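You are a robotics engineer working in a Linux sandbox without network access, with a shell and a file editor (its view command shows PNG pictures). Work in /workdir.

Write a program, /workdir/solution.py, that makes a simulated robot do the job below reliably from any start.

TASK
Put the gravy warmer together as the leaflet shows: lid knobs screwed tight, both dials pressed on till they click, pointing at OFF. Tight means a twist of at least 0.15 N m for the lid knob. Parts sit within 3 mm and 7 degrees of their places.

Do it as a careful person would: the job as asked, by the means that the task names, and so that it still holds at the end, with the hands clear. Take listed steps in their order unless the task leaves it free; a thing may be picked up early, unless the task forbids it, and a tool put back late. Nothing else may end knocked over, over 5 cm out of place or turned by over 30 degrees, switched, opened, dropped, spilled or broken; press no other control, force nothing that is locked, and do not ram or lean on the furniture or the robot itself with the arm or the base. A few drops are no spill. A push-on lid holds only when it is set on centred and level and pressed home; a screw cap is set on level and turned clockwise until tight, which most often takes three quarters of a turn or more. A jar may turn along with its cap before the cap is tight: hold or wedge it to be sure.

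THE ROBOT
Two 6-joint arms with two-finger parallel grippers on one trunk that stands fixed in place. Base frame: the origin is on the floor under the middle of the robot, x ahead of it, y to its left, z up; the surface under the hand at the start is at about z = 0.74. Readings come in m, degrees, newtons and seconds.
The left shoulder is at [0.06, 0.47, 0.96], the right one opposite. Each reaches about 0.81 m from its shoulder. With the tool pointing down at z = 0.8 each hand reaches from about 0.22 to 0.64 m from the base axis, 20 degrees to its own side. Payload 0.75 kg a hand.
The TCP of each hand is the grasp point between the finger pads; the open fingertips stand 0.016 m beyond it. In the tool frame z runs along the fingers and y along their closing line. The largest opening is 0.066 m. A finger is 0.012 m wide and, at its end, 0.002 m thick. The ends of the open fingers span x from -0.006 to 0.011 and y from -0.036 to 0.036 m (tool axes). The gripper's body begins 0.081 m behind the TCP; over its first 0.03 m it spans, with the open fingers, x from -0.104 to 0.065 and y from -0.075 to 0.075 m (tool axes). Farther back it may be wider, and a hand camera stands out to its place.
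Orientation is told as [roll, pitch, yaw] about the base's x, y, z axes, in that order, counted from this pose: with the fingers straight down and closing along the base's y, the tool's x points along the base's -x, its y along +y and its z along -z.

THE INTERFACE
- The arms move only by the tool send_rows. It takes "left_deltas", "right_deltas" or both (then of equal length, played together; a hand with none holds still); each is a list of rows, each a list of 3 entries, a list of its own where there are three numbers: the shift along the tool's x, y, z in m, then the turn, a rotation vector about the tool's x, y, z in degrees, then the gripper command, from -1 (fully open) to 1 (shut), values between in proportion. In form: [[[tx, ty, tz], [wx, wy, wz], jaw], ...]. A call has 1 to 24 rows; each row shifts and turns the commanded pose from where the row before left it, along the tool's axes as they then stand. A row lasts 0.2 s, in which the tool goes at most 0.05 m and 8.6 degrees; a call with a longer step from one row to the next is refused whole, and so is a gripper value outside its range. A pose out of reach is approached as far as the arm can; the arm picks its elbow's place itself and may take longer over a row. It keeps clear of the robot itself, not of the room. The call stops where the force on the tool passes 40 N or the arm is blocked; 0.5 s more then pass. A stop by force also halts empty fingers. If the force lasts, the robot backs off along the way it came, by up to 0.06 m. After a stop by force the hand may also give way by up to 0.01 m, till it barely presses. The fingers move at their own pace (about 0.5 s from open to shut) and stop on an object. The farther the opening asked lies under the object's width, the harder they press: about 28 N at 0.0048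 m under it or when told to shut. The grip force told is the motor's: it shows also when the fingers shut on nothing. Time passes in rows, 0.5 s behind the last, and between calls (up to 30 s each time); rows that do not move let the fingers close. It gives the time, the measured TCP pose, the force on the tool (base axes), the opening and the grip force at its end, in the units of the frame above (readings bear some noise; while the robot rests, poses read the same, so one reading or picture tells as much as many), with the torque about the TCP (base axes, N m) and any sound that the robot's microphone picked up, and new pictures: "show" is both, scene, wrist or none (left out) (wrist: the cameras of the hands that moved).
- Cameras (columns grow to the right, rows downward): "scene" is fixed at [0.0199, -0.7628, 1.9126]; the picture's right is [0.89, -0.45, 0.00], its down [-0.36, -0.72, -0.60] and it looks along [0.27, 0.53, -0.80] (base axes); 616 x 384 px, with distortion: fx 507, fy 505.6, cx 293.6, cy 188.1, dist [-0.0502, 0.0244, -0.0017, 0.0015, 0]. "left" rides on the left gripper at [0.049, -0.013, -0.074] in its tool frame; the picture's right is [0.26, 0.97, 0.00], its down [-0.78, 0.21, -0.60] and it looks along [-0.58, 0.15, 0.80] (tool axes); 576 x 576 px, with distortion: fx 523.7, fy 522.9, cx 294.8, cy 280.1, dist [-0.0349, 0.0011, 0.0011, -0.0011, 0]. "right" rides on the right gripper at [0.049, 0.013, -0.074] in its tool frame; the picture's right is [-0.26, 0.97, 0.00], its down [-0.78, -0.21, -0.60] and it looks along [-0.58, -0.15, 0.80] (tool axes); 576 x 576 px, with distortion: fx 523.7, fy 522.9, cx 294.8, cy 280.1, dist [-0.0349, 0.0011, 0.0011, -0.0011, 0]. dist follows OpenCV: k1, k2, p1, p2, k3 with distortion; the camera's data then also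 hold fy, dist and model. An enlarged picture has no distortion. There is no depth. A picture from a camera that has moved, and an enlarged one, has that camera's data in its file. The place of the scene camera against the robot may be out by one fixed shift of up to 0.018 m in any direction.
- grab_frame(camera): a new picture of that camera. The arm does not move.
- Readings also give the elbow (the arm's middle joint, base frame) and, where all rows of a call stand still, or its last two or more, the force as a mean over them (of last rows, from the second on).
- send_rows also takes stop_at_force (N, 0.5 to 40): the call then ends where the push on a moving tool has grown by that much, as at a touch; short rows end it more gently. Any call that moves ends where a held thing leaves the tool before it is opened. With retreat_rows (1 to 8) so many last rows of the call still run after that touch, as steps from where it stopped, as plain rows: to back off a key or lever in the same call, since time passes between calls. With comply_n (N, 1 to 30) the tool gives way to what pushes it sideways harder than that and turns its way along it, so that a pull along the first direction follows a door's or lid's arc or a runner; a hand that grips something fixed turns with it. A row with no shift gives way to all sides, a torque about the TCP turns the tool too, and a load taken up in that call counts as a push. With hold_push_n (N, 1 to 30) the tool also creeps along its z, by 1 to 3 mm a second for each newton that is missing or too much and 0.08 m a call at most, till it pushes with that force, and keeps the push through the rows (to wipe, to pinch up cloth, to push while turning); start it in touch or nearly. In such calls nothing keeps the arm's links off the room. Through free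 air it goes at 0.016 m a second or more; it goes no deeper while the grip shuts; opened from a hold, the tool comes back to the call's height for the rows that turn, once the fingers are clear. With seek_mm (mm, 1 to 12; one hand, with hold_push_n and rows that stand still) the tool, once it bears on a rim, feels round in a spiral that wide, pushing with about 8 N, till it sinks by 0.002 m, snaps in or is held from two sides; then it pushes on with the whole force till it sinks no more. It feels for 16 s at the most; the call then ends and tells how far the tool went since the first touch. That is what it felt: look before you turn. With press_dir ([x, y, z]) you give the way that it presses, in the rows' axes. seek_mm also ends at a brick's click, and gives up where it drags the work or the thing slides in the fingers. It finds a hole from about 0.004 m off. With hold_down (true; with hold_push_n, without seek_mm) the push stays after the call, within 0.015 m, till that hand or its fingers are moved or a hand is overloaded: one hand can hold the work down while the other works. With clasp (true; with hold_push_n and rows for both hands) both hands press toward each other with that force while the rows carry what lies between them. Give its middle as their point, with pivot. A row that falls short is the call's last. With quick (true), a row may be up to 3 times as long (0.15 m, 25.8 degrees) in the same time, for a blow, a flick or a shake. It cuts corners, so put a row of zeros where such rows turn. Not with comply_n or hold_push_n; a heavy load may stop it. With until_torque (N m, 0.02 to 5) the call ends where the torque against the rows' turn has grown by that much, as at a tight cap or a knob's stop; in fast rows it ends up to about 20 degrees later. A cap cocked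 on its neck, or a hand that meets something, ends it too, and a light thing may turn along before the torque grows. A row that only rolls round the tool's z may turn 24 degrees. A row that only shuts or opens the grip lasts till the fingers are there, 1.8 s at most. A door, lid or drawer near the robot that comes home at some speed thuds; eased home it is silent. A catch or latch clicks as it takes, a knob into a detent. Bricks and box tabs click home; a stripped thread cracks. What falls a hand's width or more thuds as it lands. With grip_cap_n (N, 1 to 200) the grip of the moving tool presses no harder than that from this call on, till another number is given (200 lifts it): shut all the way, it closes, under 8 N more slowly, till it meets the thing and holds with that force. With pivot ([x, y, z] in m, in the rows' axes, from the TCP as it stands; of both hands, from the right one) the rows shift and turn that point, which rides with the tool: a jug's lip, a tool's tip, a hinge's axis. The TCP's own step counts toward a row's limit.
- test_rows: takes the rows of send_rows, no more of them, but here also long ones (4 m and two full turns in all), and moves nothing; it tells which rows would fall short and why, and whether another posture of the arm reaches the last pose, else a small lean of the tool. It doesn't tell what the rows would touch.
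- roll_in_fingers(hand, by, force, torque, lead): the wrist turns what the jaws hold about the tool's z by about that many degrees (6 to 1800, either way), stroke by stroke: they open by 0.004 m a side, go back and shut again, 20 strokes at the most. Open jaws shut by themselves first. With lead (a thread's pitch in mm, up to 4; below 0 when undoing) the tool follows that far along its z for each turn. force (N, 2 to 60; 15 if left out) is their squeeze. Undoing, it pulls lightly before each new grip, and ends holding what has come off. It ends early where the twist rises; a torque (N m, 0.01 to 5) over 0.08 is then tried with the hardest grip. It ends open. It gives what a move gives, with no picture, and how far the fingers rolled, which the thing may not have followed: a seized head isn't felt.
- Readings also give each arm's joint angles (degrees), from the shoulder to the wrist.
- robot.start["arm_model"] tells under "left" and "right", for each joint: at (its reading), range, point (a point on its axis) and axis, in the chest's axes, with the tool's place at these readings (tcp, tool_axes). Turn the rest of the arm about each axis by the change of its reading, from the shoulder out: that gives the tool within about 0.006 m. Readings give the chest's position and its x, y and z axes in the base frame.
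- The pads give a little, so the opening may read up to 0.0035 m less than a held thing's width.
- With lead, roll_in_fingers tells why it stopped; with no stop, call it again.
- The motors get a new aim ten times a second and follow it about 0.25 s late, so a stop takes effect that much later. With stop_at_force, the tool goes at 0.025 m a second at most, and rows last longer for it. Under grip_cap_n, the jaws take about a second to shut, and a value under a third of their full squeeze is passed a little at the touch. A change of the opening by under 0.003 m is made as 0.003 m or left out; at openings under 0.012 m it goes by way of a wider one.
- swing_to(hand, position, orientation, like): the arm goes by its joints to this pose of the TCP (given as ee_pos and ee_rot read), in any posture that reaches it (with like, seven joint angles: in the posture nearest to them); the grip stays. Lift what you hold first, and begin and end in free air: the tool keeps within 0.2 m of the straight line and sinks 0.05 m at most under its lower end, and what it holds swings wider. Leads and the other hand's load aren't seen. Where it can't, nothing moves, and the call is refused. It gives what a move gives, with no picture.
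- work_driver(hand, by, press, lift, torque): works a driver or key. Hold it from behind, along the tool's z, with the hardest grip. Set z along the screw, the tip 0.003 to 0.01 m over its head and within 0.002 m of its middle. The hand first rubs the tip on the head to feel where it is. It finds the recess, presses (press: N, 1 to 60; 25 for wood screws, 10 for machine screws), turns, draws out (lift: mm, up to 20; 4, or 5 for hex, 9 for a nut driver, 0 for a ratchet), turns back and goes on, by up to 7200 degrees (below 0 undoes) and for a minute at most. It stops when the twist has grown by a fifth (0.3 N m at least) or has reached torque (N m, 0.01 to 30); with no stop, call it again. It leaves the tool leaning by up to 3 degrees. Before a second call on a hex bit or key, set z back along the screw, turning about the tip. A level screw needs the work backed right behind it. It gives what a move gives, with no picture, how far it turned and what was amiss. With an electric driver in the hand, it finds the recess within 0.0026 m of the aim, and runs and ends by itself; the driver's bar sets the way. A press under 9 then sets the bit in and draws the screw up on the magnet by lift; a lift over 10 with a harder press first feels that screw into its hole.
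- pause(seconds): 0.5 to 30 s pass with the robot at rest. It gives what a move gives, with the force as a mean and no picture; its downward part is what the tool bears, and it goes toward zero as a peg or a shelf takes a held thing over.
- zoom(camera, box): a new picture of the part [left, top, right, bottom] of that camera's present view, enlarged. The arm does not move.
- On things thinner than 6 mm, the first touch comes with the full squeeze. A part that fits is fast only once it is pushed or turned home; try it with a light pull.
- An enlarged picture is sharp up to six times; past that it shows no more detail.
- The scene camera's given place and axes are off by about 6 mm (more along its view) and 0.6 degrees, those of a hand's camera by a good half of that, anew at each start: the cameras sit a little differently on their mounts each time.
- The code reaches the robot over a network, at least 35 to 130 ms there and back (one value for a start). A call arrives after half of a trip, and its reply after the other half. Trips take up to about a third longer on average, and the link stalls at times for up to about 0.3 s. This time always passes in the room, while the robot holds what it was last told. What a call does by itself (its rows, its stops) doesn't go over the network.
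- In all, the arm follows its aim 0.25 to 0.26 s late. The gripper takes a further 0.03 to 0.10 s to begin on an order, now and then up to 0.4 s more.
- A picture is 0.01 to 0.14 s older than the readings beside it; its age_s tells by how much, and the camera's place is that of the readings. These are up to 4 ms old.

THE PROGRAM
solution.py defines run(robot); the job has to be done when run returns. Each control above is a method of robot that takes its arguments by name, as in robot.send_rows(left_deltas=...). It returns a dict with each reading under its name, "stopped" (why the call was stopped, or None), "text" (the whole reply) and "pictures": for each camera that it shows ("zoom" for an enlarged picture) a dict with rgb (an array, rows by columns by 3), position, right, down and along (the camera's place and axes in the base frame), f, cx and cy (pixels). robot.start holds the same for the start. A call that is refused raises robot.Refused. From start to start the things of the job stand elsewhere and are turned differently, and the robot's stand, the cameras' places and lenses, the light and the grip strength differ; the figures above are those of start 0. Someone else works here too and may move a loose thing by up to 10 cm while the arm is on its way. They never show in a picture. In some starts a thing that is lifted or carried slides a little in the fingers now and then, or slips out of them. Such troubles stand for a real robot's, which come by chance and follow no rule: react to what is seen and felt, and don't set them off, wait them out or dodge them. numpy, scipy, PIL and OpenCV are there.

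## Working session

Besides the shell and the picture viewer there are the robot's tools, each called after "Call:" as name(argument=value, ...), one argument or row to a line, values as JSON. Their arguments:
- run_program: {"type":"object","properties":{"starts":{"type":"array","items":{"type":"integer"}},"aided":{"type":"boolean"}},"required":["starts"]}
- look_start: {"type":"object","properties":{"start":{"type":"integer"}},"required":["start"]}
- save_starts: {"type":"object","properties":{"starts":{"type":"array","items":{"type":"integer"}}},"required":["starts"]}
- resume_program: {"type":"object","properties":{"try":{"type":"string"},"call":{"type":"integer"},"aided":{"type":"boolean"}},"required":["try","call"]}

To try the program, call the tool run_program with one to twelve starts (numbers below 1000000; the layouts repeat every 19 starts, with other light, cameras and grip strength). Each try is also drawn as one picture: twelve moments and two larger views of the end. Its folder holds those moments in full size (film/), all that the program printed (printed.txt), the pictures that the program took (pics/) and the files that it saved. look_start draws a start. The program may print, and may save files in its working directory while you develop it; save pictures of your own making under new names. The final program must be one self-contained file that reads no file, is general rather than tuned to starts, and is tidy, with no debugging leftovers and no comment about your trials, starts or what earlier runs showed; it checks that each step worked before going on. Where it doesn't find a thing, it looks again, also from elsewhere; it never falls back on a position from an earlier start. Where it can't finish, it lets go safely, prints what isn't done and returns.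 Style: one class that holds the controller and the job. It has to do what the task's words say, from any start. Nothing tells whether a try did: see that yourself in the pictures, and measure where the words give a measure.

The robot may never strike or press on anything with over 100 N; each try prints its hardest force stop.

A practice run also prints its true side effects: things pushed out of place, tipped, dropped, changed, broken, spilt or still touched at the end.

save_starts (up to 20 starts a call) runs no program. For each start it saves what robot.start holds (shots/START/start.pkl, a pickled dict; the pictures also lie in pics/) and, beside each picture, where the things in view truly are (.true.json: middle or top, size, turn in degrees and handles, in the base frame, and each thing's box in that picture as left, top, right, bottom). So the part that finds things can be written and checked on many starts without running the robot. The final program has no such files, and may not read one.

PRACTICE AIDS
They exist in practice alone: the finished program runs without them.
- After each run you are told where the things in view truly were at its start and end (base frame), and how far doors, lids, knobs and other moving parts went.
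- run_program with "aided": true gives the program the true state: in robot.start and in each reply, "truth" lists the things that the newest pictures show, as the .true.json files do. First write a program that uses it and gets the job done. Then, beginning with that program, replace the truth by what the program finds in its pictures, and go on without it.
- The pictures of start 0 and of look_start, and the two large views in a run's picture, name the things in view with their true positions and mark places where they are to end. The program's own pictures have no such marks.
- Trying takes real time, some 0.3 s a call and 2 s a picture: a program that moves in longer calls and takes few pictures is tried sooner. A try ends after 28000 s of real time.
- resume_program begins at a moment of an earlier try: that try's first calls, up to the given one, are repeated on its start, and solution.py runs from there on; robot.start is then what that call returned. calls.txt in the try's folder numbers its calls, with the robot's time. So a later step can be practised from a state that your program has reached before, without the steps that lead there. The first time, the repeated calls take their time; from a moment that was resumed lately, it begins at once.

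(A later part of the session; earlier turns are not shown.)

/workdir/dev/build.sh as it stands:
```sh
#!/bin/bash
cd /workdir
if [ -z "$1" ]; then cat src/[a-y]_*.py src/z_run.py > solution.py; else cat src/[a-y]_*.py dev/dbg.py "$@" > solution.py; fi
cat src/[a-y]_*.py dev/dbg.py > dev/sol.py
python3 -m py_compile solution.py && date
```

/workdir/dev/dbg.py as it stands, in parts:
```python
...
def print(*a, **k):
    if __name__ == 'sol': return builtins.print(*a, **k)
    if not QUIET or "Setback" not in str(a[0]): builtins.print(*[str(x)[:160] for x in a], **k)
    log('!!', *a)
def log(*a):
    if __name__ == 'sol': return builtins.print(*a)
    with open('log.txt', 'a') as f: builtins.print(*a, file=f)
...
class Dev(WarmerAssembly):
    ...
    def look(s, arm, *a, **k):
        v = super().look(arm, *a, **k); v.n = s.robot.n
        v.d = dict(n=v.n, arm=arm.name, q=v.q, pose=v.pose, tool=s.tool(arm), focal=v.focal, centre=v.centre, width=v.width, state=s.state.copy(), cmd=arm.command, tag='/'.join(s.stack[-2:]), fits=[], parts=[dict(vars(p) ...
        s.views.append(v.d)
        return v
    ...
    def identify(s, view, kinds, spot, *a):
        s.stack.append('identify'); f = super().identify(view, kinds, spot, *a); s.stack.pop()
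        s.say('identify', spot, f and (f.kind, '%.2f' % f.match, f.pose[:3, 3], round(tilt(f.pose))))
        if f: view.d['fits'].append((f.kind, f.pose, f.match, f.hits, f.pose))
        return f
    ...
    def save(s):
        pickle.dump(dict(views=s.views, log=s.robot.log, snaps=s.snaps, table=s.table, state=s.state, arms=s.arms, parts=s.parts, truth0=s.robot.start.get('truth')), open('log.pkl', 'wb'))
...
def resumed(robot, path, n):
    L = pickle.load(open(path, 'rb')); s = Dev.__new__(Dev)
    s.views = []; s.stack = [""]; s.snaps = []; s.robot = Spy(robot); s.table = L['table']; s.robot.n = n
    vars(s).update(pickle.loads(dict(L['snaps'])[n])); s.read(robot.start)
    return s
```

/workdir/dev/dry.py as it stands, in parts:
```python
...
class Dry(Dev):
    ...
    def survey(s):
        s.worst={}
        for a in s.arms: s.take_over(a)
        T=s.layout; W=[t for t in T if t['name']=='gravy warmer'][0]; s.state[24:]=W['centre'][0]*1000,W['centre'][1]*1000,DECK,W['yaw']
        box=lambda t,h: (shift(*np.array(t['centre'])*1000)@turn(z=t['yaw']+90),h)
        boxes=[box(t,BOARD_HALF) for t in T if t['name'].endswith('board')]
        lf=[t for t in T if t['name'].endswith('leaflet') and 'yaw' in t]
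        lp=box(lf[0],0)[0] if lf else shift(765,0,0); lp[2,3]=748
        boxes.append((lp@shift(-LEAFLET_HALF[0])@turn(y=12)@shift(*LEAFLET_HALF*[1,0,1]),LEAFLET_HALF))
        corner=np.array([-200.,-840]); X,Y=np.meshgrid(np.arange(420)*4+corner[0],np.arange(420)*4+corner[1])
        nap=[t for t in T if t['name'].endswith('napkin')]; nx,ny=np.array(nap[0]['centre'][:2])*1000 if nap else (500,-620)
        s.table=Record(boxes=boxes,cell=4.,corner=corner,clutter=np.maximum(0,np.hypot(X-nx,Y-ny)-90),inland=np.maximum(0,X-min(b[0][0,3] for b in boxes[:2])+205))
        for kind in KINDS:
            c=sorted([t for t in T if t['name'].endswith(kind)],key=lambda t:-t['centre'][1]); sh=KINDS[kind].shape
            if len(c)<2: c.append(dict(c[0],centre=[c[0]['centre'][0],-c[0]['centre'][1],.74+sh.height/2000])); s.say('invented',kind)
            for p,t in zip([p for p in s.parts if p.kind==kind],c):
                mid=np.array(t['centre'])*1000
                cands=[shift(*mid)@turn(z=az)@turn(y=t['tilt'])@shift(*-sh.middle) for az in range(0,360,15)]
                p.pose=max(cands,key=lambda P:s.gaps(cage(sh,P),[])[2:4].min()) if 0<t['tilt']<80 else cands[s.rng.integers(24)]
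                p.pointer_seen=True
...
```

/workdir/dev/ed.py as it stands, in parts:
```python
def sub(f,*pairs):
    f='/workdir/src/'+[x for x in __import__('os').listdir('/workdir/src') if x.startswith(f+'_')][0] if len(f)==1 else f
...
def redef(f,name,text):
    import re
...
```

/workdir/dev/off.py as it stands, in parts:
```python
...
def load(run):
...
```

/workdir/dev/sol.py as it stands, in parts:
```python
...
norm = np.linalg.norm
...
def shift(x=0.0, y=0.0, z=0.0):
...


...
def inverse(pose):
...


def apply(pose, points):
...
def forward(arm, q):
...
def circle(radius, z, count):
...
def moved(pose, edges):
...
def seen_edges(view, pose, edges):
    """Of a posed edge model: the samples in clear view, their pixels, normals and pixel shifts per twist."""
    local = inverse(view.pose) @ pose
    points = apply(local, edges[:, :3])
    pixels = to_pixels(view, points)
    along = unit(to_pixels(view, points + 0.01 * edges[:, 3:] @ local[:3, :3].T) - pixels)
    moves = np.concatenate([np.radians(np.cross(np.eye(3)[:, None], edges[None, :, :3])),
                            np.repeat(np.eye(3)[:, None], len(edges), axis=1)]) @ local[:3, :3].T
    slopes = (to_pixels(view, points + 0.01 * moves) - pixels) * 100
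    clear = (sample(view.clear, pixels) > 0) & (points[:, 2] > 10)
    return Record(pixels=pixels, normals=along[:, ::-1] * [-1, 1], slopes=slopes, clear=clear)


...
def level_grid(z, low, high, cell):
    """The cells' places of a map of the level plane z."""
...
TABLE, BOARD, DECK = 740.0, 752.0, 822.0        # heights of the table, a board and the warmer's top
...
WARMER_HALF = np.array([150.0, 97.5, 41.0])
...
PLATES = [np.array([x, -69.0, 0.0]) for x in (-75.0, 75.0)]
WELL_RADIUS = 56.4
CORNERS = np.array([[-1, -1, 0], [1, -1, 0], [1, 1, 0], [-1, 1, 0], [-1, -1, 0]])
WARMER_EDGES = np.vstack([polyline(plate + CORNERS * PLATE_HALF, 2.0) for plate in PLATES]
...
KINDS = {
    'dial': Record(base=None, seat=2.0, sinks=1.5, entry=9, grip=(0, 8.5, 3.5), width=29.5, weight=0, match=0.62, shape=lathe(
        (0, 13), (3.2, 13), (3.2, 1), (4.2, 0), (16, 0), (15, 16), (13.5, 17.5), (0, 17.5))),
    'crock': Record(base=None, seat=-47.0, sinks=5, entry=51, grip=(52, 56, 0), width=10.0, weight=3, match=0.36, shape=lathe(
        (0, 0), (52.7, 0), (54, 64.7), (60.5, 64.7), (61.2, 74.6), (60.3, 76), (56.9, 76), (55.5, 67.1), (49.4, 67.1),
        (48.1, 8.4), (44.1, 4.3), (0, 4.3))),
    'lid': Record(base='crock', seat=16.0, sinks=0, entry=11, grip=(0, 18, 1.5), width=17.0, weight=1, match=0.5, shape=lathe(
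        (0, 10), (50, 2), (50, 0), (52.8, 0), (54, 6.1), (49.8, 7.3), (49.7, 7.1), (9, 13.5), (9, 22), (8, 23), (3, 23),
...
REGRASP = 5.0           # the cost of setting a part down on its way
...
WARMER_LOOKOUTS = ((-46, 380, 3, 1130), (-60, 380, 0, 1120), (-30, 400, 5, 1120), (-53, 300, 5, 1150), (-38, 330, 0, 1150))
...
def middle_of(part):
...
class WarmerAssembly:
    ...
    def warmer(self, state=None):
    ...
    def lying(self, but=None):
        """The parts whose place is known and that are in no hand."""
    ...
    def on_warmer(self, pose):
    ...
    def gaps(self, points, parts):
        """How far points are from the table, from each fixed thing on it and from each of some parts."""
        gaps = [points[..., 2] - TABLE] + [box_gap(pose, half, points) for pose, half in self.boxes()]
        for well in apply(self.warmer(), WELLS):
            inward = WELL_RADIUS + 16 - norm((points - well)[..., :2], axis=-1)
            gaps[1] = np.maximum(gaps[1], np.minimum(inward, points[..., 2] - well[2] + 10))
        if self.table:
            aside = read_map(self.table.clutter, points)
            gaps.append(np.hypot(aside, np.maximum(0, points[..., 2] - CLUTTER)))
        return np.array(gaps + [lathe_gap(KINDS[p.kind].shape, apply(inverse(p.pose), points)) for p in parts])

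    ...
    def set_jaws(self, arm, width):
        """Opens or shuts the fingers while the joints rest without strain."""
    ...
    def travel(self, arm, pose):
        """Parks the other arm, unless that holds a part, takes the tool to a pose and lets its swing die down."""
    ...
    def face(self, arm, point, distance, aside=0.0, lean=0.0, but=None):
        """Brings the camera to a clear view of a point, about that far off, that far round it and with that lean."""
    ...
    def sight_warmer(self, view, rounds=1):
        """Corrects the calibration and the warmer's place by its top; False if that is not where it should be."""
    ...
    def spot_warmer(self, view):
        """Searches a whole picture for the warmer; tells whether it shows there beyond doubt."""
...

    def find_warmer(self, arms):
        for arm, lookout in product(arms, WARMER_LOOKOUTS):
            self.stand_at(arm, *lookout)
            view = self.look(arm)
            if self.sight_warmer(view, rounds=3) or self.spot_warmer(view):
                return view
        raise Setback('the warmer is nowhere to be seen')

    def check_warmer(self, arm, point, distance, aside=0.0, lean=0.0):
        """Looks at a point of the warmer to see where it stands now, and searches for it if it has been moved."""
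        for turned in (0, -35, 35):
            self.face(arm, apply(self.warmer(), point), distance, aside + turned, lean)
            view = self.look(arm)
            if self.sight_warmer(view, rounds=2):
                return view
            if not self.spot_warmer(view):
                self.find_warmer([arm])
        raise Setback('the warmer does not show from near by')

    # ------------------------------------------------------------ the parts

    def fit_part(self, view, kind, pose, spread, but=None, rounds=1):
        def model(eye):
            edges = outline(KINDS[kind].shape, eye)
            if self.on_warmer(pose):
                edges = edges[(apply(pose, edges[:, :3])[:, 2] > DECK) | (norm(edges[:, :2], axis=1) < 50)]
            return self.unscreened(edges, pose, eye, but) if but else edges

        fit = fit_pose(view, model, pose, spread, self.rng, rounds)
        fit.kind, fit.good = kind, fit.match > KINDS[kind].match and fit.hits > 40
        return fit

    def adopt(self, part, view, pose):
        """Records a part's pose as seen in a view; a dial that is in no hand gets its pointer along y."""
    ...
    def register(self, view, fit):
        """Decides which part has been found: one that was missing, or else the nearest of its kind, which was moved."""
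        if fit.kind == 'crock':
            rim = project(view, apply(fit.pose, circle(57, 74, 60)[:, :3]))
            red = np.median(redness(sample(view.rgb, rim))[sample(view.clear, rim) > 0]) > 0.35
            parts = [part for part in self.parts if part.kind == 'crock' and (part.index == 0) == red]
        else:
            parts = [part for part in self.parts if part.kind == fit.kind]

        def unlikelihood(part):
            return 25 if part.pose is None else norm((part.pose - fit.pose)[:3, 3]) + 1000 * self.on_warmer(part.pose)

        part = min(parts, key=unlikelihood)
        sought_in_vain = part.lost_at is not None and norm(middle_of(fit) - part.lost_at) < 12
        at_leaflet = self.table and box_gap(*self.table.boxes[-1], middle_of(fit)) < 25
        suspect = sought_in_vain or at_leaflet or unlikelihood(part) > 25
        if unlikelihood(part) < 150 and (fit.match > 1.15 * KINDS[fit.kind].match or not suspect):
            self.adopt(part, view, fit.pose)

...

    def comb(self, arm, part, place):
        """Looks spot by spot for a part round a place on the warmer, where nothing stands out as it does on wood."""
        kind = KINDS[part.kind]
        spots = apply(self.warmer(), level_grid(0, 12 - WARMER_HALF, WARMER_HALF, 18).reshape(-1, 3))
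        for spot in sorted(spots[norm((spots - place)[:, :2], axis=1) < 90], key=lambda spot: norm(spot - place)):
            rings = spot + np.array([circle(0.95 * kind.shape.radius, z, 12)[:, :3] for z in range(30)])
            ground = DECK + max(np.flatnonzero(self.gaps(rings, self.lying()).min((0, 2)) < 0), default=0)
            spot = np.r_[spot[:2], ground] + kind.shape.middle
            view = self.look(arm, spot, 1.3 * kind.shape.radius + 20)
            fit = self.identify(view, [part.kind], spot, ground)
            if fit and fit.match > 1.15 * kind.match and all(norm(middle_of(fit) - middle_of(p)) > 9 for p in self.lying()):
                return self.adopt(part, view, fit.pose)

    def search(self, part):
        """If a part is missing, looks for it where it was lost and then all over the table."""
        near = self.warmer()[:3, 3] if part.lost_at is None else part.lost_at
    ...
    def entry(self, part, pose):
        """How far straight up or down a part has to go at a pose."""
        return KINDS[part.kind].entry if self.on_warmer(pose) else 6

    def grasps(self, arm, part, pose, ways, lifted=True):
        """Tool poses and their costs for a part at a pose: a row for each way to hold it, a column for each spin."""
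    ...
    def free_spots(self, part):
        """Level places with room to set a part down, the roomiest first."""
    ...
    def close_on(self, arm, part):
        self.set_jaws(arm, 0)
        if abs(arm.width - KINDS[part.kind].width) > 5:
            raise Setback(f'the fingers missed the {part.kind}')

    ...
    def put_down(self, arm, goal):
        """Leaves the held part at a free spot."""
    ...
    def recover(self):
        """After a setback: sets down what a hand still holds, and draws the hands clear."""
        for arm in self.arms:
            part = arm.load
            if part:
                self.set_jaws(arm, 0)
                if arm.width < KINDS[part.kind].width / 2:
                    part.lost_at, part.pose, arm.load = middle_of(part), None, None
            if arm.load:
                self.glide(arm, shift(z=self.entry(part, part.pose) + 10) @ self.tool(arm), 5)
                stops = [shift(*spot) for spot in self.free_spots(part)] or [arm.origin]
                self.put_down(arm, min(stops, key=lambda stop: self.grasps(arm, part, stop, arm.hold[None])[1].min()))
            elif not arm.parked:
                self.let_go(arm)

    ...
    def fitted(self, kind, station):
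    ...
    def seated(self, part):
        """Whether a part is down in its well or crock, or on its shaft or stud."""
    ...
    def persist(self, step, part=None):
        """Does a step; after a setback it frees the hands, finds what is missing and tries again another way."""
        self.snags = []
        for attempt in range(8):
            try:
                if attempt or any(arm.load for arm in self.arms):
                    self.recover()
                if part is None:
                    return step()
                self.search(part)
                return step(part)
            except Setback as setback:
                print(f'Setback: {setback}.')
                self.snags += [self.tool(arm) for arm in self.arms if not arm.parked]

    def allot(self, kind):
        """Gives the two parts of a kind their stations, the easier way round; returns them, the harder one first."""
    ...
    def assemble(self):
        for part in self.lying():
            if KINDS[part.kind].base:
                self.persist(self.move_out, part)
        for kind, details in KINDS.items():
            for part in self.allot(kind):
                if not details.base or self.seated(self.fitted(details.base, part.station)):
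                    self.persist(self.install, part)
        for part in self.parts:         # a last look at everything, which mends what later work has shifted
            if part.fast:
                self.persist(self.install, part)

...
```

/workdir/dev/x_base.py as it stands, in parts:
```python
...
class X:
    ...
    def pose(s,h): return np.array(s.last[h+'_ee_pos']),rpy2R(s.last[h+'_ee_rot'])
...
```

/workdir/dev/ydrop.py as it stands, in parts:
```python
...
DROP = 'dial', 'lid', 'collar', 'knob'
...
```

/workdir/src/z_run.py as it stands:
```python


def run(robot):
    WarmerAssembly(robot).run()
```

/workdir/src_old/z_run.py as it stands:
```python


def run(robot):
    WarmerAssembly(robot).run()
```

View /workdir/v/a.png

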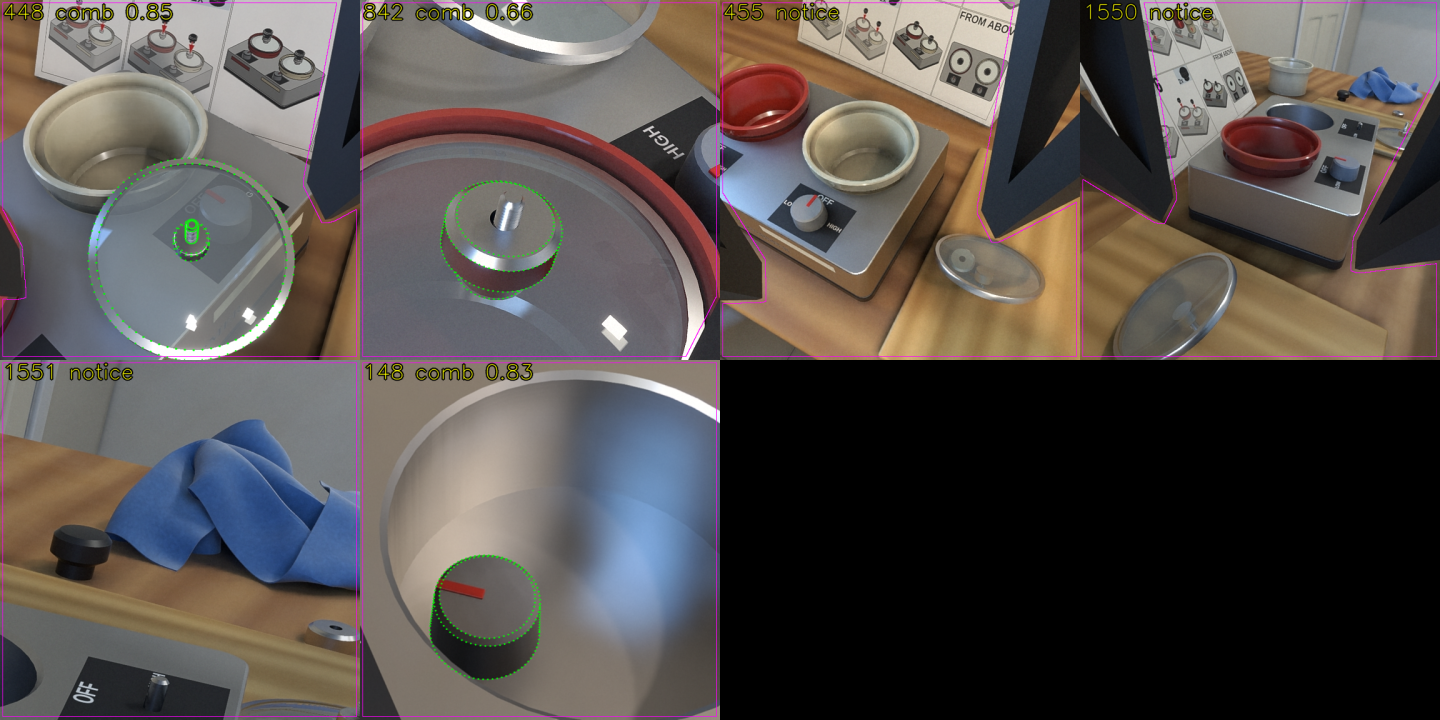

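```bash
cd /workdir && dev/lg 167 512 530 120 | head -12; grep "STOPPED" runs/023_start141/log.txt | cut -c1-70; cd dev; python3 - <<'E'
from off import *
for r,ns in (('023_start141',None),('027_start153',None)):
    L=load(r); a=L['arms'][1]; E=[e for e in L['log'] if 'right_joint angles' in e]
    for i,e in enumerate(E):
        if e.get('stopped'):
            for f in E[i-2:i+2]:
                q=np.delete(f['right_joint angles'],2)*a.signs; T=forward(a,q+L['state'][12:18]); print(r[-3:],f['n'],f['time'],T[:3,3],q,f['right_width'],f['right_gripper_force'],f['right_wrist_force'])
E
grep -E "^ *(464|463)\b" ../runs/027_start153/calls.txt | cut -c1-700
```

```text
513    settle 8 [1.2 -0.4 1.] [1.4 -0.2 1.]
514    glide [1. -0.5 -1.5] F [0. -1. 3.] e92
515    m crock 0.66/191  d [0.8 1. 0.2] tilt 0.0 w [73.8 23.6 -6.4] T [-1.8 -0.4 -0.6] 0 112.0
516    glide [4.6 0.1 10.8] F [-0. -6. 14.] e94
517    glide [5.6 -0.2 13.2] F [-6. -12. 15.] e94
518    m crock 0.68/188  d [-1.9 0.8 3.6] tilt 3.8 w [73.1 20.8 -33.1] T [-2.8 -0.6 -0.9] 4 114.0
519    glide [0.1 0.8 -0.3] F [-2. -1. -10.] e90
!! Setback: the crock does not go down.
519  > recover t=868
522   > put_down right t=875
!! Setback: the right arm cannot get at the crock.
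522  > recover t=875
   #385 STOPPED stopped in row 6 (right hand): the held thing left the
   #416 STOPPED stopped in row 6 (right hand): the held thing left the
141 382 565.5 [ 400.6 -308.1  783.3] [  12.6   23.4  124.6   56.2   33.  -116.1] 0.0168 32.9 [1.1, -2.4, 1.8]
141 383 567.5 [ 401.8 -307.4  807.6] [  12.7   19.4  124.2   51.2   35.5 -109.8] 0.0168 33.2 [-1.2, 0.2, -9.6]
141 385 570.4 [ 404.2 -307.6  911.4] [ 12.7   5.1 118.8  36.5  49.6 -89.8] 0.0 25.5 [-2.2, -0.2, 1.0]
141 386 571.2 [ 404.2 -307.6  911.4] [ 12.7   5.1 118.8  36.5  49.6 -89.8] 0.0 25.6 [-1.4, 0.7, -3.2]
141 413 612.2 [ 404.5 -296.9  784. ] [ 42.2  24.6 122.2 -54.6  34.8 117.8] 0.0168 32.8 [2.1, 2.9, -0.6]
141 414 614.1 [ 404.7 -296.8  807.5] [ 42.2  20.8 121.9 -50.1  37.4 112.3] 0.0168 33.0 [-1.2, -2.2, -8.9]
141 416 617.2 [ 404.4 -296.5  914.9] [ 42.3   6.2 116.8 -36.7  51.8  93.5] 0.0 25.8 [-1.6, -2.5, -1.8]
141 417 618.0 [ 404.1 -296.3  915.1] [ 42.4   6.2 116.8 -36.8  51.9  93.5] 0.0 25.8 [4.5, 3.8, -0.6]
153 461 659.8 [ 353.9 -298.8  784.1] [ 47.5  20.5 130.7 -56.5  35.9 125.3] 0.0168 23.1 [-0.6, 0.5, 0.0]
153 462 661.8 [ 355.9 -296.4  809.8] [ 47.6  16.  130.2 -51.8  38.6 119.2] 0.0168 23.3 [1.2, -0.7, -9.8]
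153 464 664.7 [ 359.2 -296.3  915.1] [ 47.5   0.7 124.3 -38.   54.   98.9] 0.0 18.1 [-0.2, -3.2, -0.4]
153 465 665.5 [ 359.  -296.1  915.3] [ 47.6   0.7 124.3 -38.1  54.1  99. ] 0.0 17.5 [-0.2, -2.5, -3.4]
463 661.8 s zoom
464 664.7 s send_rows
```

```bash
cd /workdir/dev && cat > slides2.py <<'E'
import glob,re,sys,numpy as np
for r in sorted(sum((glob.glob('/workdir/runs/'+a+'_*') for a in sys.argv[1:]),[])):
    held=False; out=[]
    for l in open(r+'/log.txt'):
        m=re.search(r'route \w+ \d cost \S+ (\w)\w+ lean (\S+)',l)
        if m: lean=m[1]+m[2]
        if '> pick' in l: held='pre'
        elif 'closed' in l and held=='pre': held='lift'
        elif re.search('> (place|put_down)',l): held='carry'
        elif 'left the tool' in l and held=='carry': out.append('OUT'+lean); held=False
        m=re.match(r'(\d+) +m (\w+) (\S+) (FAIL)? d \[(.*?)\] tilt (\S+)',l)
        if m and held=='carry':
            d=np.array(m[5].split(),float); held=False
            if m[2]=='lid' or m[2]!='crock' and np.linalg.norm(d)>1.2: out.append('%s%s:%.1f'%(m[2][:2],lean,d[2])+(' xy%.1f'%np.hypot(*d[:2]) if np.hypot(*d[:2])>1 else ''))
    print(r[-12:-9],r[-3:],' '.join(out))
E
python3 slides2.py 020 023 026 027
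```

```text
020 116 lil50:0.0 lir20:0.0
020 117 lir30:-0.0 lil20:0.0
020 121 
020 122 
020 123 lir30:-0.0 lil20:-0.0
020 124 lil20:-0.0 lir15:0.0
020 127 
020 129 lir30:-0.0 lil20:-0.1
020 130 
020 132 lil50:0.0 lil50:1.1 lil50:-1.3 xy1.5 lil50:0.2 lil50:-0.0 lir20:0.0
023 135 lil50:0.0 lir20:0.0
023 136 lir30:-0.0 lil20:0.1
023 137 lir20:0.0 lil15:0.0
023 139 lil50:0.0 lir20:-0.0
023 140 dir35:-2.1 xy1.6 lil35:-0.0 lil5:0.0
023 141 lil50:-1.4 OUTr30 OUTr30 lir30:-0.1
023 142 lir30:0.0 lil20:-0.0
023 146 lir20:0.0 lil20:-0.1
023 149 dil30:-3.6 lil40:-0.0 lir50:-0.1
023 150 lil30:0.0 lir30:-0.0 cor40:-2.0 knr35:-4.3
026 152 lir40:-0.0 lil20:-0.0
026 153 lir30:-0.0 lil20:-0.0
026 154 lil50:0.1 lir20:-3.9
026 157 lir30:-0.1 lil20:0.0
026 158 lil50:0.0 lir20:-0.0
026 162 lil20:-0.0 lir15:0.0
026 163 lir40:-0.1 lil30:-0.1 knr40:-2.0 knl35:-2.7
026 164 lir20:-0.0 lil15:-0.0
026 165 lir20:0.0 lil20:-0.1
026 166 lir50:-0.1 lil30:-0.1
026 167 lir30:-0.0 lil20:-0.0
026 170 lil50:1.0 lir20:-0.0
027 152 lil20:-0.1
027 153 lir30:-0.0 lil20:-0.0
027 157 lil20:-0.0
027 163 lir50:-3.4 xy1.9 lil30:-0.1 col55:-1.8
027 164 
027 167 
```

```bash
cd /workdir/dev && python3 - <<'E'
from ed import *
sub('b','''    local = inverse(view.pose) @ pose
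    points = apply(local, edges[:, :3])
''','''    local, edges = inverse(view.pose) @ pose, edges if len(edges) else circle(1, 0, 1)
    points = apply(local, edges[:, :3])
''')
sub('c','WELL_RADIUS = 56.4\n','WELL_RADIUS, WELL_DEPTH = 56.4, 52.0\n')
sub('d','''            inward = WELL_RADIUS + 16 - norm((points - well)[..., :2], axis=-1)
            gaps[1] = np.maximum(gaps[1], np.minimum(inward, points[..., 2] - well[2] + 10))
''','''            inward, up = WELL_RADIUS - norm((points - well)[..., :2], axis=-1), points[..., 2] - well[2]
            gaps[1] = np.maximum.reduce([gaps[1], np.minimum(inward + 16, up + 10), np.minimum(inward, up + WELL_DEPTH)])
''')
redef('e','check_warmer','''
    def check_warmer(self, arm, point, distance, aside=0.0, lean=0.0):
        """Looks at a point of the warmer to see where it stands now, and searches for it if it has been moved."""
        for turned in (0, -35, 35):
            self.face(arm, apply(self.warmer(), point), distance, aside + turned, lean)
            view = self.look(arm)
            if self.sight_warmer(view, rounds=2):
                break
            if not self.spot_warmer(view):
                view = self.find_warmer(arm)
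        return view
''')
sub('e','''    def find_warmer(self, arms):
        for arm, lookout in product(arms, WARMER_LOOKOUTS):
''','''    def find_warmer(self, arm):
        for lookout in WARMER_LOOKOUTS:
''','self.find_warmer([arm])','self.find_warmer(arm)')
redef('e','comb','''
    def comb(self, arm, part, place):
        """Looks spot by spot for a part round a place on the warmer, where nothing stands out as it does on wood."""
        kind, levels = KINDS[part.kind], np.arange(-WELL_DEPTH - 1, 30)
        spots = apply(self.warmer(), level_grid(0, 12 - WARMER_HALF, WARMER_HALF, 18).reshape(-1, 3))
        for spot in sorted(spots[norm((spots - place)[:, :2], axis=1) < 110], key=lambda spot: norm(spot - place)):
            rings = spot + np.array([circle(0.9 * kind.shape.radius, z, 12)[:, :3] for z in levels])
            ground = DECK + max(levels[self.gaps(rings, self.lying()).min((0, 2)) < 0], default=0)
            spot = np.r_[spot[:2], ground] + kind.shape.middle
            view = self.look(arm, spot, 1.3 * kind.shape.radius + 20)
            fit = self.identify(view, [part.kind], spot, ground)
            if fit and fit.sure and norm(middle_of(fit) - spot) < 22 and all(
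                    norm(middle_of(fit) - middle_of(other)) > 6 for other in self.lying()):
                return self.adopt(part, view, fit.pose)
''')
sub('e','''fit.match > KINDS[kind].match and fit.hits > 40
''','''fit.match > KINDS[kind].match and fit.hits > 40
        fit.sure = fit.match > 1.15 * KINDS[kind].match
''','(fit.match > 1.15 * KINDS[fit.kind].match or not suspect)','(fit.sure or not suspect)')
sub('f','''        return KINDS[part.kind].entry if self.on_warmer(pose) else 6
''','''        return max(KINDS[part.kind].entry, DECK - pose[2, 3]) if self.on_warmer(pose) else 6
''','''                stops = [shift(*spot) for spot in self.free_spots(part)] or [arm.origin]
                self.put_down(arm, min(stops, key=lambda stop: self.grasps(arm, part, stop, arm.hold[None])[1].min()))
''','''                stops = [arm.origin] + [shift(*spot) for spot in self.free_spots(part)]
                costs = [self.grasps(arm, part, stop, arm.hold[None])[1].min() + REGRASP * (stop is arm.origin) for stop in stops]
                self.put_down(arm, stops[np.argmin(costs)])
''')
sub('g','''        for kind, details in KINDS.items():
            for part in self.allot(kind):
                if not details.base or self.seated(self.fitted(details.base, part.station)):
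                    self.persist(self.install, part)
''','''        for kind in KINDS:
            for part in self.allot(kind):
                self.persist(self.install, part)
                if not self.seated(part):
                    return
''','''            except Setback as setback:
''','''            except (Setback, np.linalg.LinAlgError) as setback:
''')
E
cat > ylid.py <<'E'

if STUD: KINDS['lid'].grip, KINDS['lid'].width = (0, 29.5, 1.5), 5.5
def run(robot):
    j = resumed(robot, PATH, CALL)
    for a in j.arms: a.origin = None
    try:
        for p in sorted((p for p in j.parts if p.kind == 'lid'), key=lambda p: p.station != FIRST): j.persist(j.install, p)
    except Exception: log(traceback.format_exc()); raise
    finally: j.save()
E
cd ..; grep "> install lid" runs/023_start141/log.txt runs/027_start153/log.txt; cat dev/yblock.py | grep -n resumed
```

```text
runs/023_start141/log.txt:323 > install lid0 t=476
runs/023_start141/log.txt:366 > install lid1 t=537
runs/023_start141/log.txt:397 > install lid1 t=583
runs/023_start141/log.txt:428 > install lid1 t=630
runs/027_start153/log.txt:442  > install lid1 t=632
runs/027_start153/log.txt:477  > install lid1 t=678
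runs/027_start153/log.txt:519  > install lid0 t=737
4:    j = resumed(robot, '/workdir/runs/023_start140/log.pkl', n); arm = j.arms[1]
```

```bash
cd /workdir && echo "STUD, PATH, CALL, FIRST = True, '/workdir/runs/023_start141/log.pkl', 323, 0" > dev/ycfg.py && dev/build.sh dev/ycfg.py dev/ylid.py
```

```text
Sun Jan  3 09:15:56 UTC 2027
```

Call:
resume_program(
  try="023_start141",
  call=323,
  aided=true,
)

```text
start 141: the program ran to its end; ended at 648 s after 120 calls; force stops 0; side effects: none; picture: runs/028_start141/film.png
truly, at the start (base frame, m): gravy warmer middle [0.542, -0.052, 0.786], turned -89.0 degrees; red crock middle [0.546, 0.238, 0.79], turned -82.0 degrees; crock lid middle [0.335, 0.192, 0.772], turned -56.0 degrees; knob collar middle [0.531, 0.353, 0.757], turned -82.0 degrees; cream crock middle [0.555, -0.297, 0.79], turned -90.0 degrees; crock lid middle [0.402, -0.297, 0.772], turned -90.0 degrees; knob collar middle [0.416, -0.517, 0.745], turned 107.0 degrees; lid knob middle [0.456, 0.343, 0.765], turned -82.0 degrees; heat dial middle [0.282, 0.353, 0.755], turned -92.0 degrees; lid knob middle [0.522, -0.503, 0.753], turned -128.0 degrees; heat dial middle [0.467, -0.425, 0.761], turned -76.0 degrees; right crock board middle [0.48, -0.335, 0.746], turned -90.0 degrees; left crock board middle [0.467, 0.266, 0.746], turned -82.0 degrees; blue napkin middle [0.496, -0.64, 0.759], its own corners [[0.532, -0.535, 0.741], [0.586, -0.647, 0.741], [0.407, -0.721, 0.742], [0.48, -0.65, 0.784]], 24% lying open
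truly, at the end (base frame, m): gravy warmer middle [0.542, -0.052, 0.786], turned -89.0 degrees; red crock middle [0.564, 0.024, 0.808], turned -50.0 degrees; crock lid middle [0.565, 0.023, 0.858], turned -115.0 degrees; knob collar middle [0.531, 0.353, 0.757], turned -82.0 degrees; cream crock middle [0.567, -0.126, 0.808], turned -104.0 degrees; crock lid middle [0.568, -0.124, 0.858], turned -18.0 degrees; knob collar middle [0.416, -0.517, 0.745], turned 107.0 degrees; heat dial middle [0.471, 0.022, 0.831], turned -90.0 degrees; lid knob middle [0.522, -0.503, 0.753], turned -128.0 degrees; heat dial middle [0.474, -0.128, 0.831], turned -89.0 degrees; right crock board middle [0.48, -0.335, 0.746], turned -90.0 degrees; left crock board middle [0.467, 0.266, 0.746], turned -82.0 degrees; warmer leaflet middle [0.776, -0.022, 0.873], turned -88.0 degrees
Setback: the right arm was stopped: stopped in row 6 (right hand): the held thing left the tool; the commanded pose is now the measured one.
```

```bash
cd /workdir && dev/lg 141 0 9999 105 | grep -v "learn\|> \|m crock\|glide\|base"
```

```text
323   route lid 0 cost 2.6 left lean 45 direct 0.4s
331    m lid 0.79/357  d [-3.6 0.1 -1.3] tilt 0.2 [343.2 184.9 751.8] T [-8.3 7.1 -0.5] 0 -56.0
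337    m lid 0.81/295  d [-0.9 2. -0.6] tilt 0.4 [342.3 186.9 751.2] T [-7.4 5.1 0.1] 0 -56.0
339    m lid 0.67/411  d [0.4 0.3 0.4] tilt 0.4 [342.6 187.2 751.7] T [-7.8 4.8 -0.4] 0 -56.0
339    settle 0 [-0.2 -0.5 -0.4] [-0.2 -0.5 -0.4]
341    closed 4.6
343    m lid 0.71/351  d [0. 0.3 -0.5] tilt 0.2 [343.2 188.2 774.8] T [-7.2 4.8 0.5] 0 -56.0
348    sync [-0.6 0.3 -1.4]
349    m lid 0.73/350  d [-0. -0. -0.1] tilt 0.6 w [-74.9 21.1 56.1] T [-6.7 9.1 1.1] 1 -116.0
353    m lid 0.78/351  d [-0.1 0. 0.1] tilt 0.1 w [-75.2 23.6 31.6] T [-6. 8.8 -0.4] 0 -115.0
355    settle 2 [0.6 0.4 0.1] [-0.1 0.4 -1.4]
357    m lid 0.63/356  d [1.5 -0.6 -0.9] tilt 0.9 w [-75. 23.9 15.] T [-7.6 9.2 1.1] 0 -115.0
367    m lid 0.73/353  d [-2.3 -0.4 0.7] tilt 0.0 w [-74.3 22.5 15.5] T [-5.7 9.4 -0.4] 0 -115.0
367   route lid 1 cost 1.3 right lean 30 direct 0.4s
375    m lid 0.80/358  d [1.5 -2.1 0.1] tilt 0.1 [401.9 -303.3 752.2] T [0.1 6.3 -0.9] 0 -90.0
381    m lid 0.80/325  d [-0.3 -1.1 -0.4] tilt 0.3 [401.7 -304.5 751.9] T [0.3 7.4 -0.6] 0 -90.0
383    m lid 0.66/375  d [-0. 0.3 -0.3] tilt 0.4 [401.7 -304.3 751.6] T [0.4 7.2 -0.3] 0 -90.0
384    settle 1 [1.5 0.3 1.6] [-0. -0.4 0.5]
386    closed 4.6
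388    m lid 0.82/281  d [-0.3 0. 0.2] tilt 0.3 [403.1 -304.3 776.8] T [-0. 7.2 -0.5] 0 -90.0
   #389 STOPPED stopped in row 6 (right hand): the held thing left the tool; the commanded pose is now th
!! Setback: the right arm was stopped: stopped in row 6 (right hand): the held thing left the tool; the c
401    identify [402. -305.6 780.] ('lid', '0.83', array([406.3, -298. , 751.9]), 0)
402    identify [683. -238. 757.] None
402   route lid 1 cost 1.4 right lean 30 direct 0.3s
409    m lid 0.81/358  d [0.4 -0.2 0.2] tilt 0.1 [406.7 -298.1 752.1] T [0.3 7.1 0.2] 0 -82.0
415    m lid 0.82/335  d [0. -1.5 -0.2] tilt 0.2 [406.6 -299.6 752.] T [0.3 8.6 0.3] 0 -82.0
417    m lid 0.79/370  d [0. 0.1 -0.4] tilt 0.3 [406.6 -299.5 751.6] T [0.3 8.5 0.7] 0 -82.0
418    settle 1 [1.5 0.5 1.8] [0. -0.7 0.5]
420    closed 4.6
422    m lid 0.87/293  d [-0.2 -0.4 0.] tilt 0.0 [408.2 -299.1 776.8] T [-0.2 8.1 -0.5] 0 -82.0
427    m lid 0.56/295  d [0. 0.1 -0.1] tilt 0.5 w [74.5 23.2 58.1] T [-3.7 11.5 0.] 0 -18.0
431    m lid 0.75/295  d [-0.1 -0.2 0.1] tilt 0.2 w [74.4 21.8 32.3] T [-4.2 11.5 -0.1] 0 -18.0
431    settle 0 [-0.4 0.1 0.8] [-0.4 0.1 0.8]
433    m lid 0.70/298  d [0.2 0.1 -0.2] tilt 0.4 w [74.2 22.6 15.5] T [-3.9 11.1 -0.3] 0 -18.0
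443    m lid 0.69/362  d [-0.9 0.6 -0.] tilt 0.1 w [73.2 21.8 15.9] T [-3.1 10.3 -0.8] 0 -18.0
```

```bash
cd /workdir/dev && python3 - <<'E'
from ed import *
sub('c',"grip=(0, 18, 1.5), width=17.0","grip=(0, 29.5, 1.5), width=5.0")
sub('f','''        self.set_jaws(arm, 0)
        if abs(arm.width - KINDS[part.kind].width) > 5:
''','''        width = KINDS[part.kind].width
        self.set_jaws(arm, 0)
        if abs(arm.width - width) > min(5, width / 2):
''')
E
cd .. && dev/build.sh dev/ydrop.py
```

```text
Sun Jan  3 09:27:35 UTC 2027
```

Call:
run_program(
  starts=[152,164,167,136,158],
  aided=true,
)

```text
start 152: the program ran to its end; ended at 1917 s after 1142 calls; force stops 0; side effects: warm collar cream on the floor; picture: runs/029_start152/film.png
truly, at the start (base frame, m): gravy warmer middle [0.463, -0.012, 0.786], turned -16.0 degrees; red crock middle [0.565, 0.296, 0.79], turned -94.0 degrees; crock lid middle [0.352, 0.32, 0.772], turned -120.0 degrees; knob collar middle [0.574, 0.429, 0.757], turned 109.0 degrees; cream crock middle [0.555, -0.247, 0.79], turned -90.0 degrees; crock lid middle [0.402, -0.247, 0.772], turned -90.0 degrees; knob collar middle [0.62, -0.341, 0.757], turned -37.0 degrees; lid knob middle [0.497, 0.416, 0.765], turned -94.0 degrees; heat dial middle [0.385, 0.473, 0.749], turned 70.0 degrees; lid knob middle [0.509, -0.374, 0.765], turned -54.0 degrees; heat dial middle [0.42, -0.44, 0.749], turned -100.0 degrees; right crock board middle [0.48, -0.285, 0.746], turned -90.0 degrees; left crock board middle [0.492, 0.339, 0.746], turned -94.0 degrees
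truly, at the end (base frame, m): gravy warmer middle [0.462, -0.013, 0.786], turned -15.0 degrees; red crock middle [0.397, 0.031, 0.808], turned -142.0 degrees; crock lid middle [0.397, 0.029, 0.858], turned -74.0 degrees; knob collar middle [0.574, 0.429, 0.757], turned 109.0 degrees; cream crock middle [0.542, -0.011, 0.808], turned -17.0 degrees; crock lid middle [0.542, -0.012, 0.858], turned -135.0 degrees; lid knob middle [0.497, 0.416, 0.765], turned -94.0 degrees; heat dial middle [0.371, -0.06, 0.831], turned -15.0 degrees; lid knob middle [0.509, -0.374, 0.765], turned -54.0 degrees; heat dial middle [0.516, -0.1, 0.831], turned -15.0 degrees; blue napkin middle [0.496, -0.59, 0.759], its own corners [[0.532, -0.485, 0.741], [0.586, -0.597, 0.741], [0.407, -0.671, 0.742], [0.48, -0.6, 0.784]], 24% lying open; left crock board middle [0.492, 0.339, 0.746], turned -94.0 degrees; right crock board middle [0.48, -0.285, 0.746], turned -90.0 degrees
Not done: the collar on the red side is not in its place.
Not done: the collar on the cream side is not in its place.
Not done: the knob on the red side is not

start 164: the program ran to its end; ended at 1374 s after 866 calls; force stops 0; side effects: none; picture: runs/029_start164/film.png
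truly, at the start (base frame, m): gravy warmer middle [0.417, -0.013, 0.786], turned -83.0 degrees; red crock middle [0.564, 0.341, 0.786], turned 46.0 degrees; crock lid middle [0.311, 0.244, 0.772], turned -88.0 degrees; cream crock middle [0.452, -0.282, 0.79], turned -91.0 degrees; crock lid middle [0.299, -0.28, 0.772], turned -91.0 degrees; knob collar middle [0.331, -0.472, 0.745], turned -176.0 degrees; lid knob middle [0.386, 0.362, 0.765], turned -88.0 degrees; heat dial middle [0.325, 0.402, 0.756], turned -9.0 degrees; lid knob middle [0.48, -0.48, 0.753], turned -173.0 degrees; heat dial middle [0.317, -0.393, 0.761], turned 44.0 degrees; left crock board middle [0.388, 0.284, 0.746], turned -88.0 degrees; right crock board middle [0.377, -0.319, 0.746], turned -91.0 degrees; warmer leaflet middle [0.688, -0.049, 0.873], turned -80.0 degrees
truly, at the end (base frame, m): gravy warmer middle [0.417, -0.013, 0.786], turned -83.0 degrees; red crock middle [0.43, 0.064, 0.808], turned 15.0 degrees; crock lid middle [0.431, 0.063, 0.858], turned -41.0 degrees; knob collar middle [0.431, 0.063, 0.865], turned 111.0 degrees; cream crock middle [0.449, -0.085, 0.808], turned -97.0 degrees; crock lid middle [0.448, -0.085, 0.858], turned -145.0 degrees; knob collar middle [0.449, -0.085, 0.865], turned 5.0 degrees; lid knob middle [0.386, 0.362, 0.765], turned -88.0 degrees; heat dial middle [0.338, 0.052, 0.831], turned -84.0 degrees; lid knob middle [0.559, -0.144, 0.755], turned -67.0 degrees; heat dial middle [0.357, -0.097, 0.831], turned -83.0 degrees; right crock board middle [0.377, -0.319, 0.746], turned -91.0 degrees; blue napkin middle [0.396, -0.64, 0.759], its own corners [[0.432, -0.535, 0.741], [0.486, -0.647, 0.741], [0.307, -0.721, 0.742], [0.38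, -0.65, 0.784]], 24% lying open; left crock board middle [0.388, 0.284, 0.746], turned -88.0 degrees
Not done: the knob on the red side is not in its place.
Not done: the knob on the cream side is not in its place.

start 167: the program ran to its end; ended at 1586 s after 982 calls; force stops 0; side effects: none; picture: runs/029_start167/film.png
truly, at the start (base frame, m): gravy warmer middle [0.485, 0.004, 0.786], turned 168.0 degrees; red crock middle [0.542, 0.253, 0.79], turned -16.0 degrees; crock lid middle [0.345, 0.32, 0.772], turned -158.0 degrees; knob collar middle [0.559, 0.403, 0.757], turned -104.0 degrees; cream crock middle [0.572, -0.236, 0.79], turned 92.0 degrees; crock lid middle [0.343, -0.283, 0.772], turned 30.0 degrees; knob collar middle [0.562, -0.33, 0.757], turned -150.0 degrees; lid knob middle [0.486, 0.421, 0.765], turned -104.0 degrees; heat dial middle [0.37, 0.493, 0.756], turned 165.0 degrees; lid knob middle [0.448, -0.438, 0.753], turned -3.0 degrees; heat dial middle [0.392, -0.432, 0.756], turned 160.0 degrees; right crock board middle [0.49, -0.312, 0.746], turned -90.0 degrees; left crock board middle [0.467, 0.345, 0.746], turned -104.0 degrees
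truly, at the end (base frame, m): gravy warmer middle [0.484, 0.004, 0.786], turned 168.0 degrees; red crock middle [0.553, -0.036, 0.808], turned -90.0 degrees; crock lid middle [0.406, -0.004, 0.858], turned -122.0 degrees; knob collar middle [0.559, 0.403, 0.757], turned -104.0 degrees; cream crock middle [0.405, -0.004, 0.808], turned 117.0 degrees; crock lid middle [0.554, -0.034, 0.858], turned 126.0 degrees; knob collar middle [0.532, -0.194, 0.752], turned 51.0 degrees; lid knob middle [0.486, 0.421, 0.765], turned -104.0 degrees; heat dial middle [0.573, 0.056, 0.831], turned 168.0 degrees; lid knob middle [0.448, -0.438, 0.753], turned -3.0 degrees; heat dial middle [0.426, 0.089, 0.831], turned 166.0 degrees; left crock board middle [0.467, 0.345, 0.746], turned -104.0 degrees; blue napkin middle [0.496, -0.59, 0.759], its own corners [[0.532, -0.485, 0.741], [0.586, -0.597, 0.741], [0.407, -0.671, 0.742], [0.48, -0.6, 0.784]], 24% lying open; right crock board middle [0.49, -0.312, 0.746], turned -90.0 degrees
Not done: the collar on the red side is not in its place.
Not done: the collar on the cream side is not in its place.
Not done: the knob on the red side is not

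start 136: the program ran to its end; ended at 1400 s after 915 calls; force stops 0; side effects: none; picture: runs/029_start136/film.png
truly, at the start (base frame, m): gravy warmer middle [0.466, 0.044, 0.786], turned 155.0 degrees; red crock middle [0.546, 0.289, 0.79], turned -92.0 degrees; crock lid middle [0.317, 0.305, 0.772], turned -142.0 degrees; knob collar middle [0.551, 0.405, 0.757], turned -92.0 degrees; cream crock middle [0.567, -0.187, 0.79], turned 93.0 degrees; crock lid middle [0.402, -0.247, 0.772], turned -90.0 degrees; knob collar middle [0.345, -0.344, 0.757], turned -145.0 degrees; lid knob middle [0.476, 0.408, 0.765], turned -92.0 degrees; heat dial middle [0.415, 0.438, 0.761], turned -150.0 degrees; lid knob middle [0.513, -0.448, 0.753], turned 133.0 degrees; heat dial middle [0.372, -0.422, 0.749], turned -43.0 degrees; left crock board middle [0.473, 0.33, 0.746], turned -92.0 degrees; right crock board middle [0.48, -0.285, 0.746], turned -90.0 degrees
truly, at the end (base frame, m): gravy warmer middle [0.466, 0.044, 0.786], turned 155.0 degrees; red crock middle [0.524, -0.009, 0.808], turned -64.0 degrees; crock lid middle [0.317, 0.305, 0.772], turned -142.0 degrees; knob collar middle [0.551, 0.405, 0.757], turned -92.0 degrees; cream crock middle [0.386, 0.053, 0.808], turned 106.0 degrees; crock lid middle [0.439, -0.226, 0.77], turned 45.0 degrees; knob collar middle [0.345, -0.344, 0.757], turned -145.0 degrees; lid knob middle [0.476, 0.408, 0.765], turned -92.0 degrees; heat dial middle [0.563, 0.076, 0.831], turned 157.0 degrees; lid knob middle [0.513, -0.448, 0.753], turned 133.0 degrees; heat dial middle [0.427, 0.139, 0.831], turned 158.0 degrees; blue napkin middle [0.496, -0.59, 0.759], its own corners [[0.532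, -0.484, 0.741], [0.586, -0.597, 0.741], [0.408, -0.671, 0.742], [0.48, -0.6, 0.784]], 24% lying open; left crock board middle [0.473, 0.33, 0.746], turned -92.0 degrees; right crock board middle [0.48, -0.285, 0.746], turned -90.0 degrees
Not done: the lid on the red side is not in its place.
Not done: the lid on the cream side is not in its place.
Not done: the collar on the red side is not in i

start 158: the program ran to its end; ended at 2330 s after 1476 calls; force stops 0; side effects: none; picture: runs/029_start158/film.png
truly, at the start (base frame, m): gravy warmer middle [0.523, -0.066, 0.786], turned 13.0 degrees; red crock middle [0.598, 0.243, 0.79], turned -94.0 degrees; crock lid middle [0.446, 0.175, 0.772], turned 19.0 degrees; knob collar middle [0.62, 0.344, 0.757], turned 61.0 degrees; cream crock middle [0.605, -0.297, 0.79], turned -90.0 degrees; crock lid middle [0.452, -0.297, 0.772], turned -90.0 degrees; knob collar middle [0.729, -0.355, 0.745], turned -165.0 degrees; lid knob middle [0.558, 0.362, 0.765], turned 173.0 degrees; heat dial middle [0.424, 0.3, 0.761], turned -77.0 degrees; lid knob middle [0.62, -0.477, 0.753], turned -159.0 degrees; heat dial middle [0.426, -0.438, 0.761], turned -52.0 degrees; left crock board middle [0.526, 0.286, 0.746], turned -94.0 degrees; right crock board middle [0.53, -0.335, 0.746], turned -90.0 degrees
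truly, at the end (base frame, m): gravy warmer middle [0.523, -0.066, 0.786], turned 13.0 degrees; red crock middle [0.444, -0.058, 0.808], turned -107.0 degrees; crock lid middle [0.444, -0.058, 0.858], turned -97.0 degrees; knob collar middle [0.444, -0.058, 0.865], turned -169.0 degrees; cream crock middle [0.591, -0.026, 0.808], turned -125.0 degrees; crock lid middle [0.592, -0.026, 0.858], turned 41.0 degrees; knob collar middle [0.592, -0.026, 0.865], turned 85.0 degrees; lid knob middle [0.444, -0.058, 0.883], turned 20.0 degrees; heat dial middle [0.465, -0.151, 0.831], turned 10.0 degrees; lid knob middle [0.592, -0.026, 0.883], turned -41.0 degrees; heat dial middle [0.611, -0.118, 0.831], turned 13.0 degrees; right crock board middle [0.53, -0.335, 0.746], turned -90.0 degrees; left crock board middle [0.526, 0.286, 0.746], turned -94.0 degrees; blue napkin middle [0.546, -0.64, 0.759], its own corners [[0.582, -0.534, 0.741], [0.636, -0.647, 0.741], [0.458, -0.721, 0.742], [0.53, -0.65, 0.784]], 24% lying open
The gravy warmer is put together.
```

```bash
cd /workdir && cat > dev/drops.sh <<'E'
#!/bin/bash
for d in /workdir/runs/$1_*; do echo == ${d: -3}; awk '$1 ~ /^[0-9]+$/ {n=$1} /DROP|COMBED/{print} /!! Setback/{print n,$0}' $d/log.txt | grep -v "forced\|gone" | sed -E 's/\[ +/[/g; s/ +\]/]/g; s/ +/ /g; s/!! Setback: the//; s/array//' | awk '{k=$0; sub(/^[0-9]+/,"",k); if(k==p){c++} else {printf "%s; %s", (c?" x" c+1:""), substr($0,1,75); c=0}; p=k} END{print ""}'; done
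E
chmod +x dev/drops.sh; dev/drops.sh 029
```

```text
== 136
; 128 DROP dial [-6.5 -69.7] [53.3 -4.2 44.8]; 145 COMBED (([52.5, -4.1, -44.7]), 0); 427 DROP lid [-30.9 -62.8] [-71. 92.7 60.8]; 501 COMBED False x3; 876 !! Setback: a lid is nowhere to be seen.
== 152
; 130 DROP dial [0.4 70.] [-91.3 -2.1 46.7]; 148 COMBED (([-90.9, -3. , -44.6]), 0); 478 DROP lid [-0. -0.] [76.4 23.7 60.1]; 494 COMBED (([76. , 21.3, 36.7]), 0); 566 DROP collar [0. -0.] [-75.8 22. 93.7]; 677 COMBED False x3; 1103 !! Setback: a collar is nowhere to be seen.
== 158
; 130 DROP dial [-2.7 24.9] [-70.2 -43.8 40.8]; 148 COMBED (([-76.4, -42.6, 7.2]), 0); 431 DROP lid [-11. -22.5] [59.6 3.4 61.2]; 447 COMBED (([67. , 17.3, 41.6]), 20); 566 DROP collar [0. -0.] [73.1 23.5 88.7]; 582 COMBED (([73.9, 22.5, 42.5]), 0); 664 DROP knob [0. -0.] [73.9 23.9 92.]; 769 COMBED False
== 164
; 127 DROP dial [-3.3 -24.8] [98.7 -77.4 46.8]; 144 COMBED (([99.1, -70.4, 7.4]), 0); 418 DROP lid [-0. -0.] [75.3 21.5 59.6]; 434 COMBED (([74.4, 20.8, 36.1]), 0); 505 DROP collar [-19.7 -67.2] [137.6 -7.1 91.4]; 671 DROP knob [5.1 -69.8] [144.5 15.8 93.8]; 689  right arm cannot get at the knob.; 716  left arm cannot get at the knob. x2; 767  knob is not where it was. x2; 834 COMBED False; 845  right arm cannot get at the knob.; 860  left arm cannot get at the knob.
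== 167
; 130 DROP dial [-4. -69.9] [64.9 -0.4 44.5]; 247 COMBED False; 331 COMBED (([65.1, -8.7, -44.2]), 0); 449  dial is not at the fingers.; 464  dial is not where it was.; 683 DROP lid [-16.4 -18.9] [-64.7 46.1 60.7]; 699 COMBED (([-64.2, 45.7, 46.]), 0); 815 DROP collar [0.9 -45.] [-84.7 66.1 93.4]; 846  collar is not at the fingers.
```

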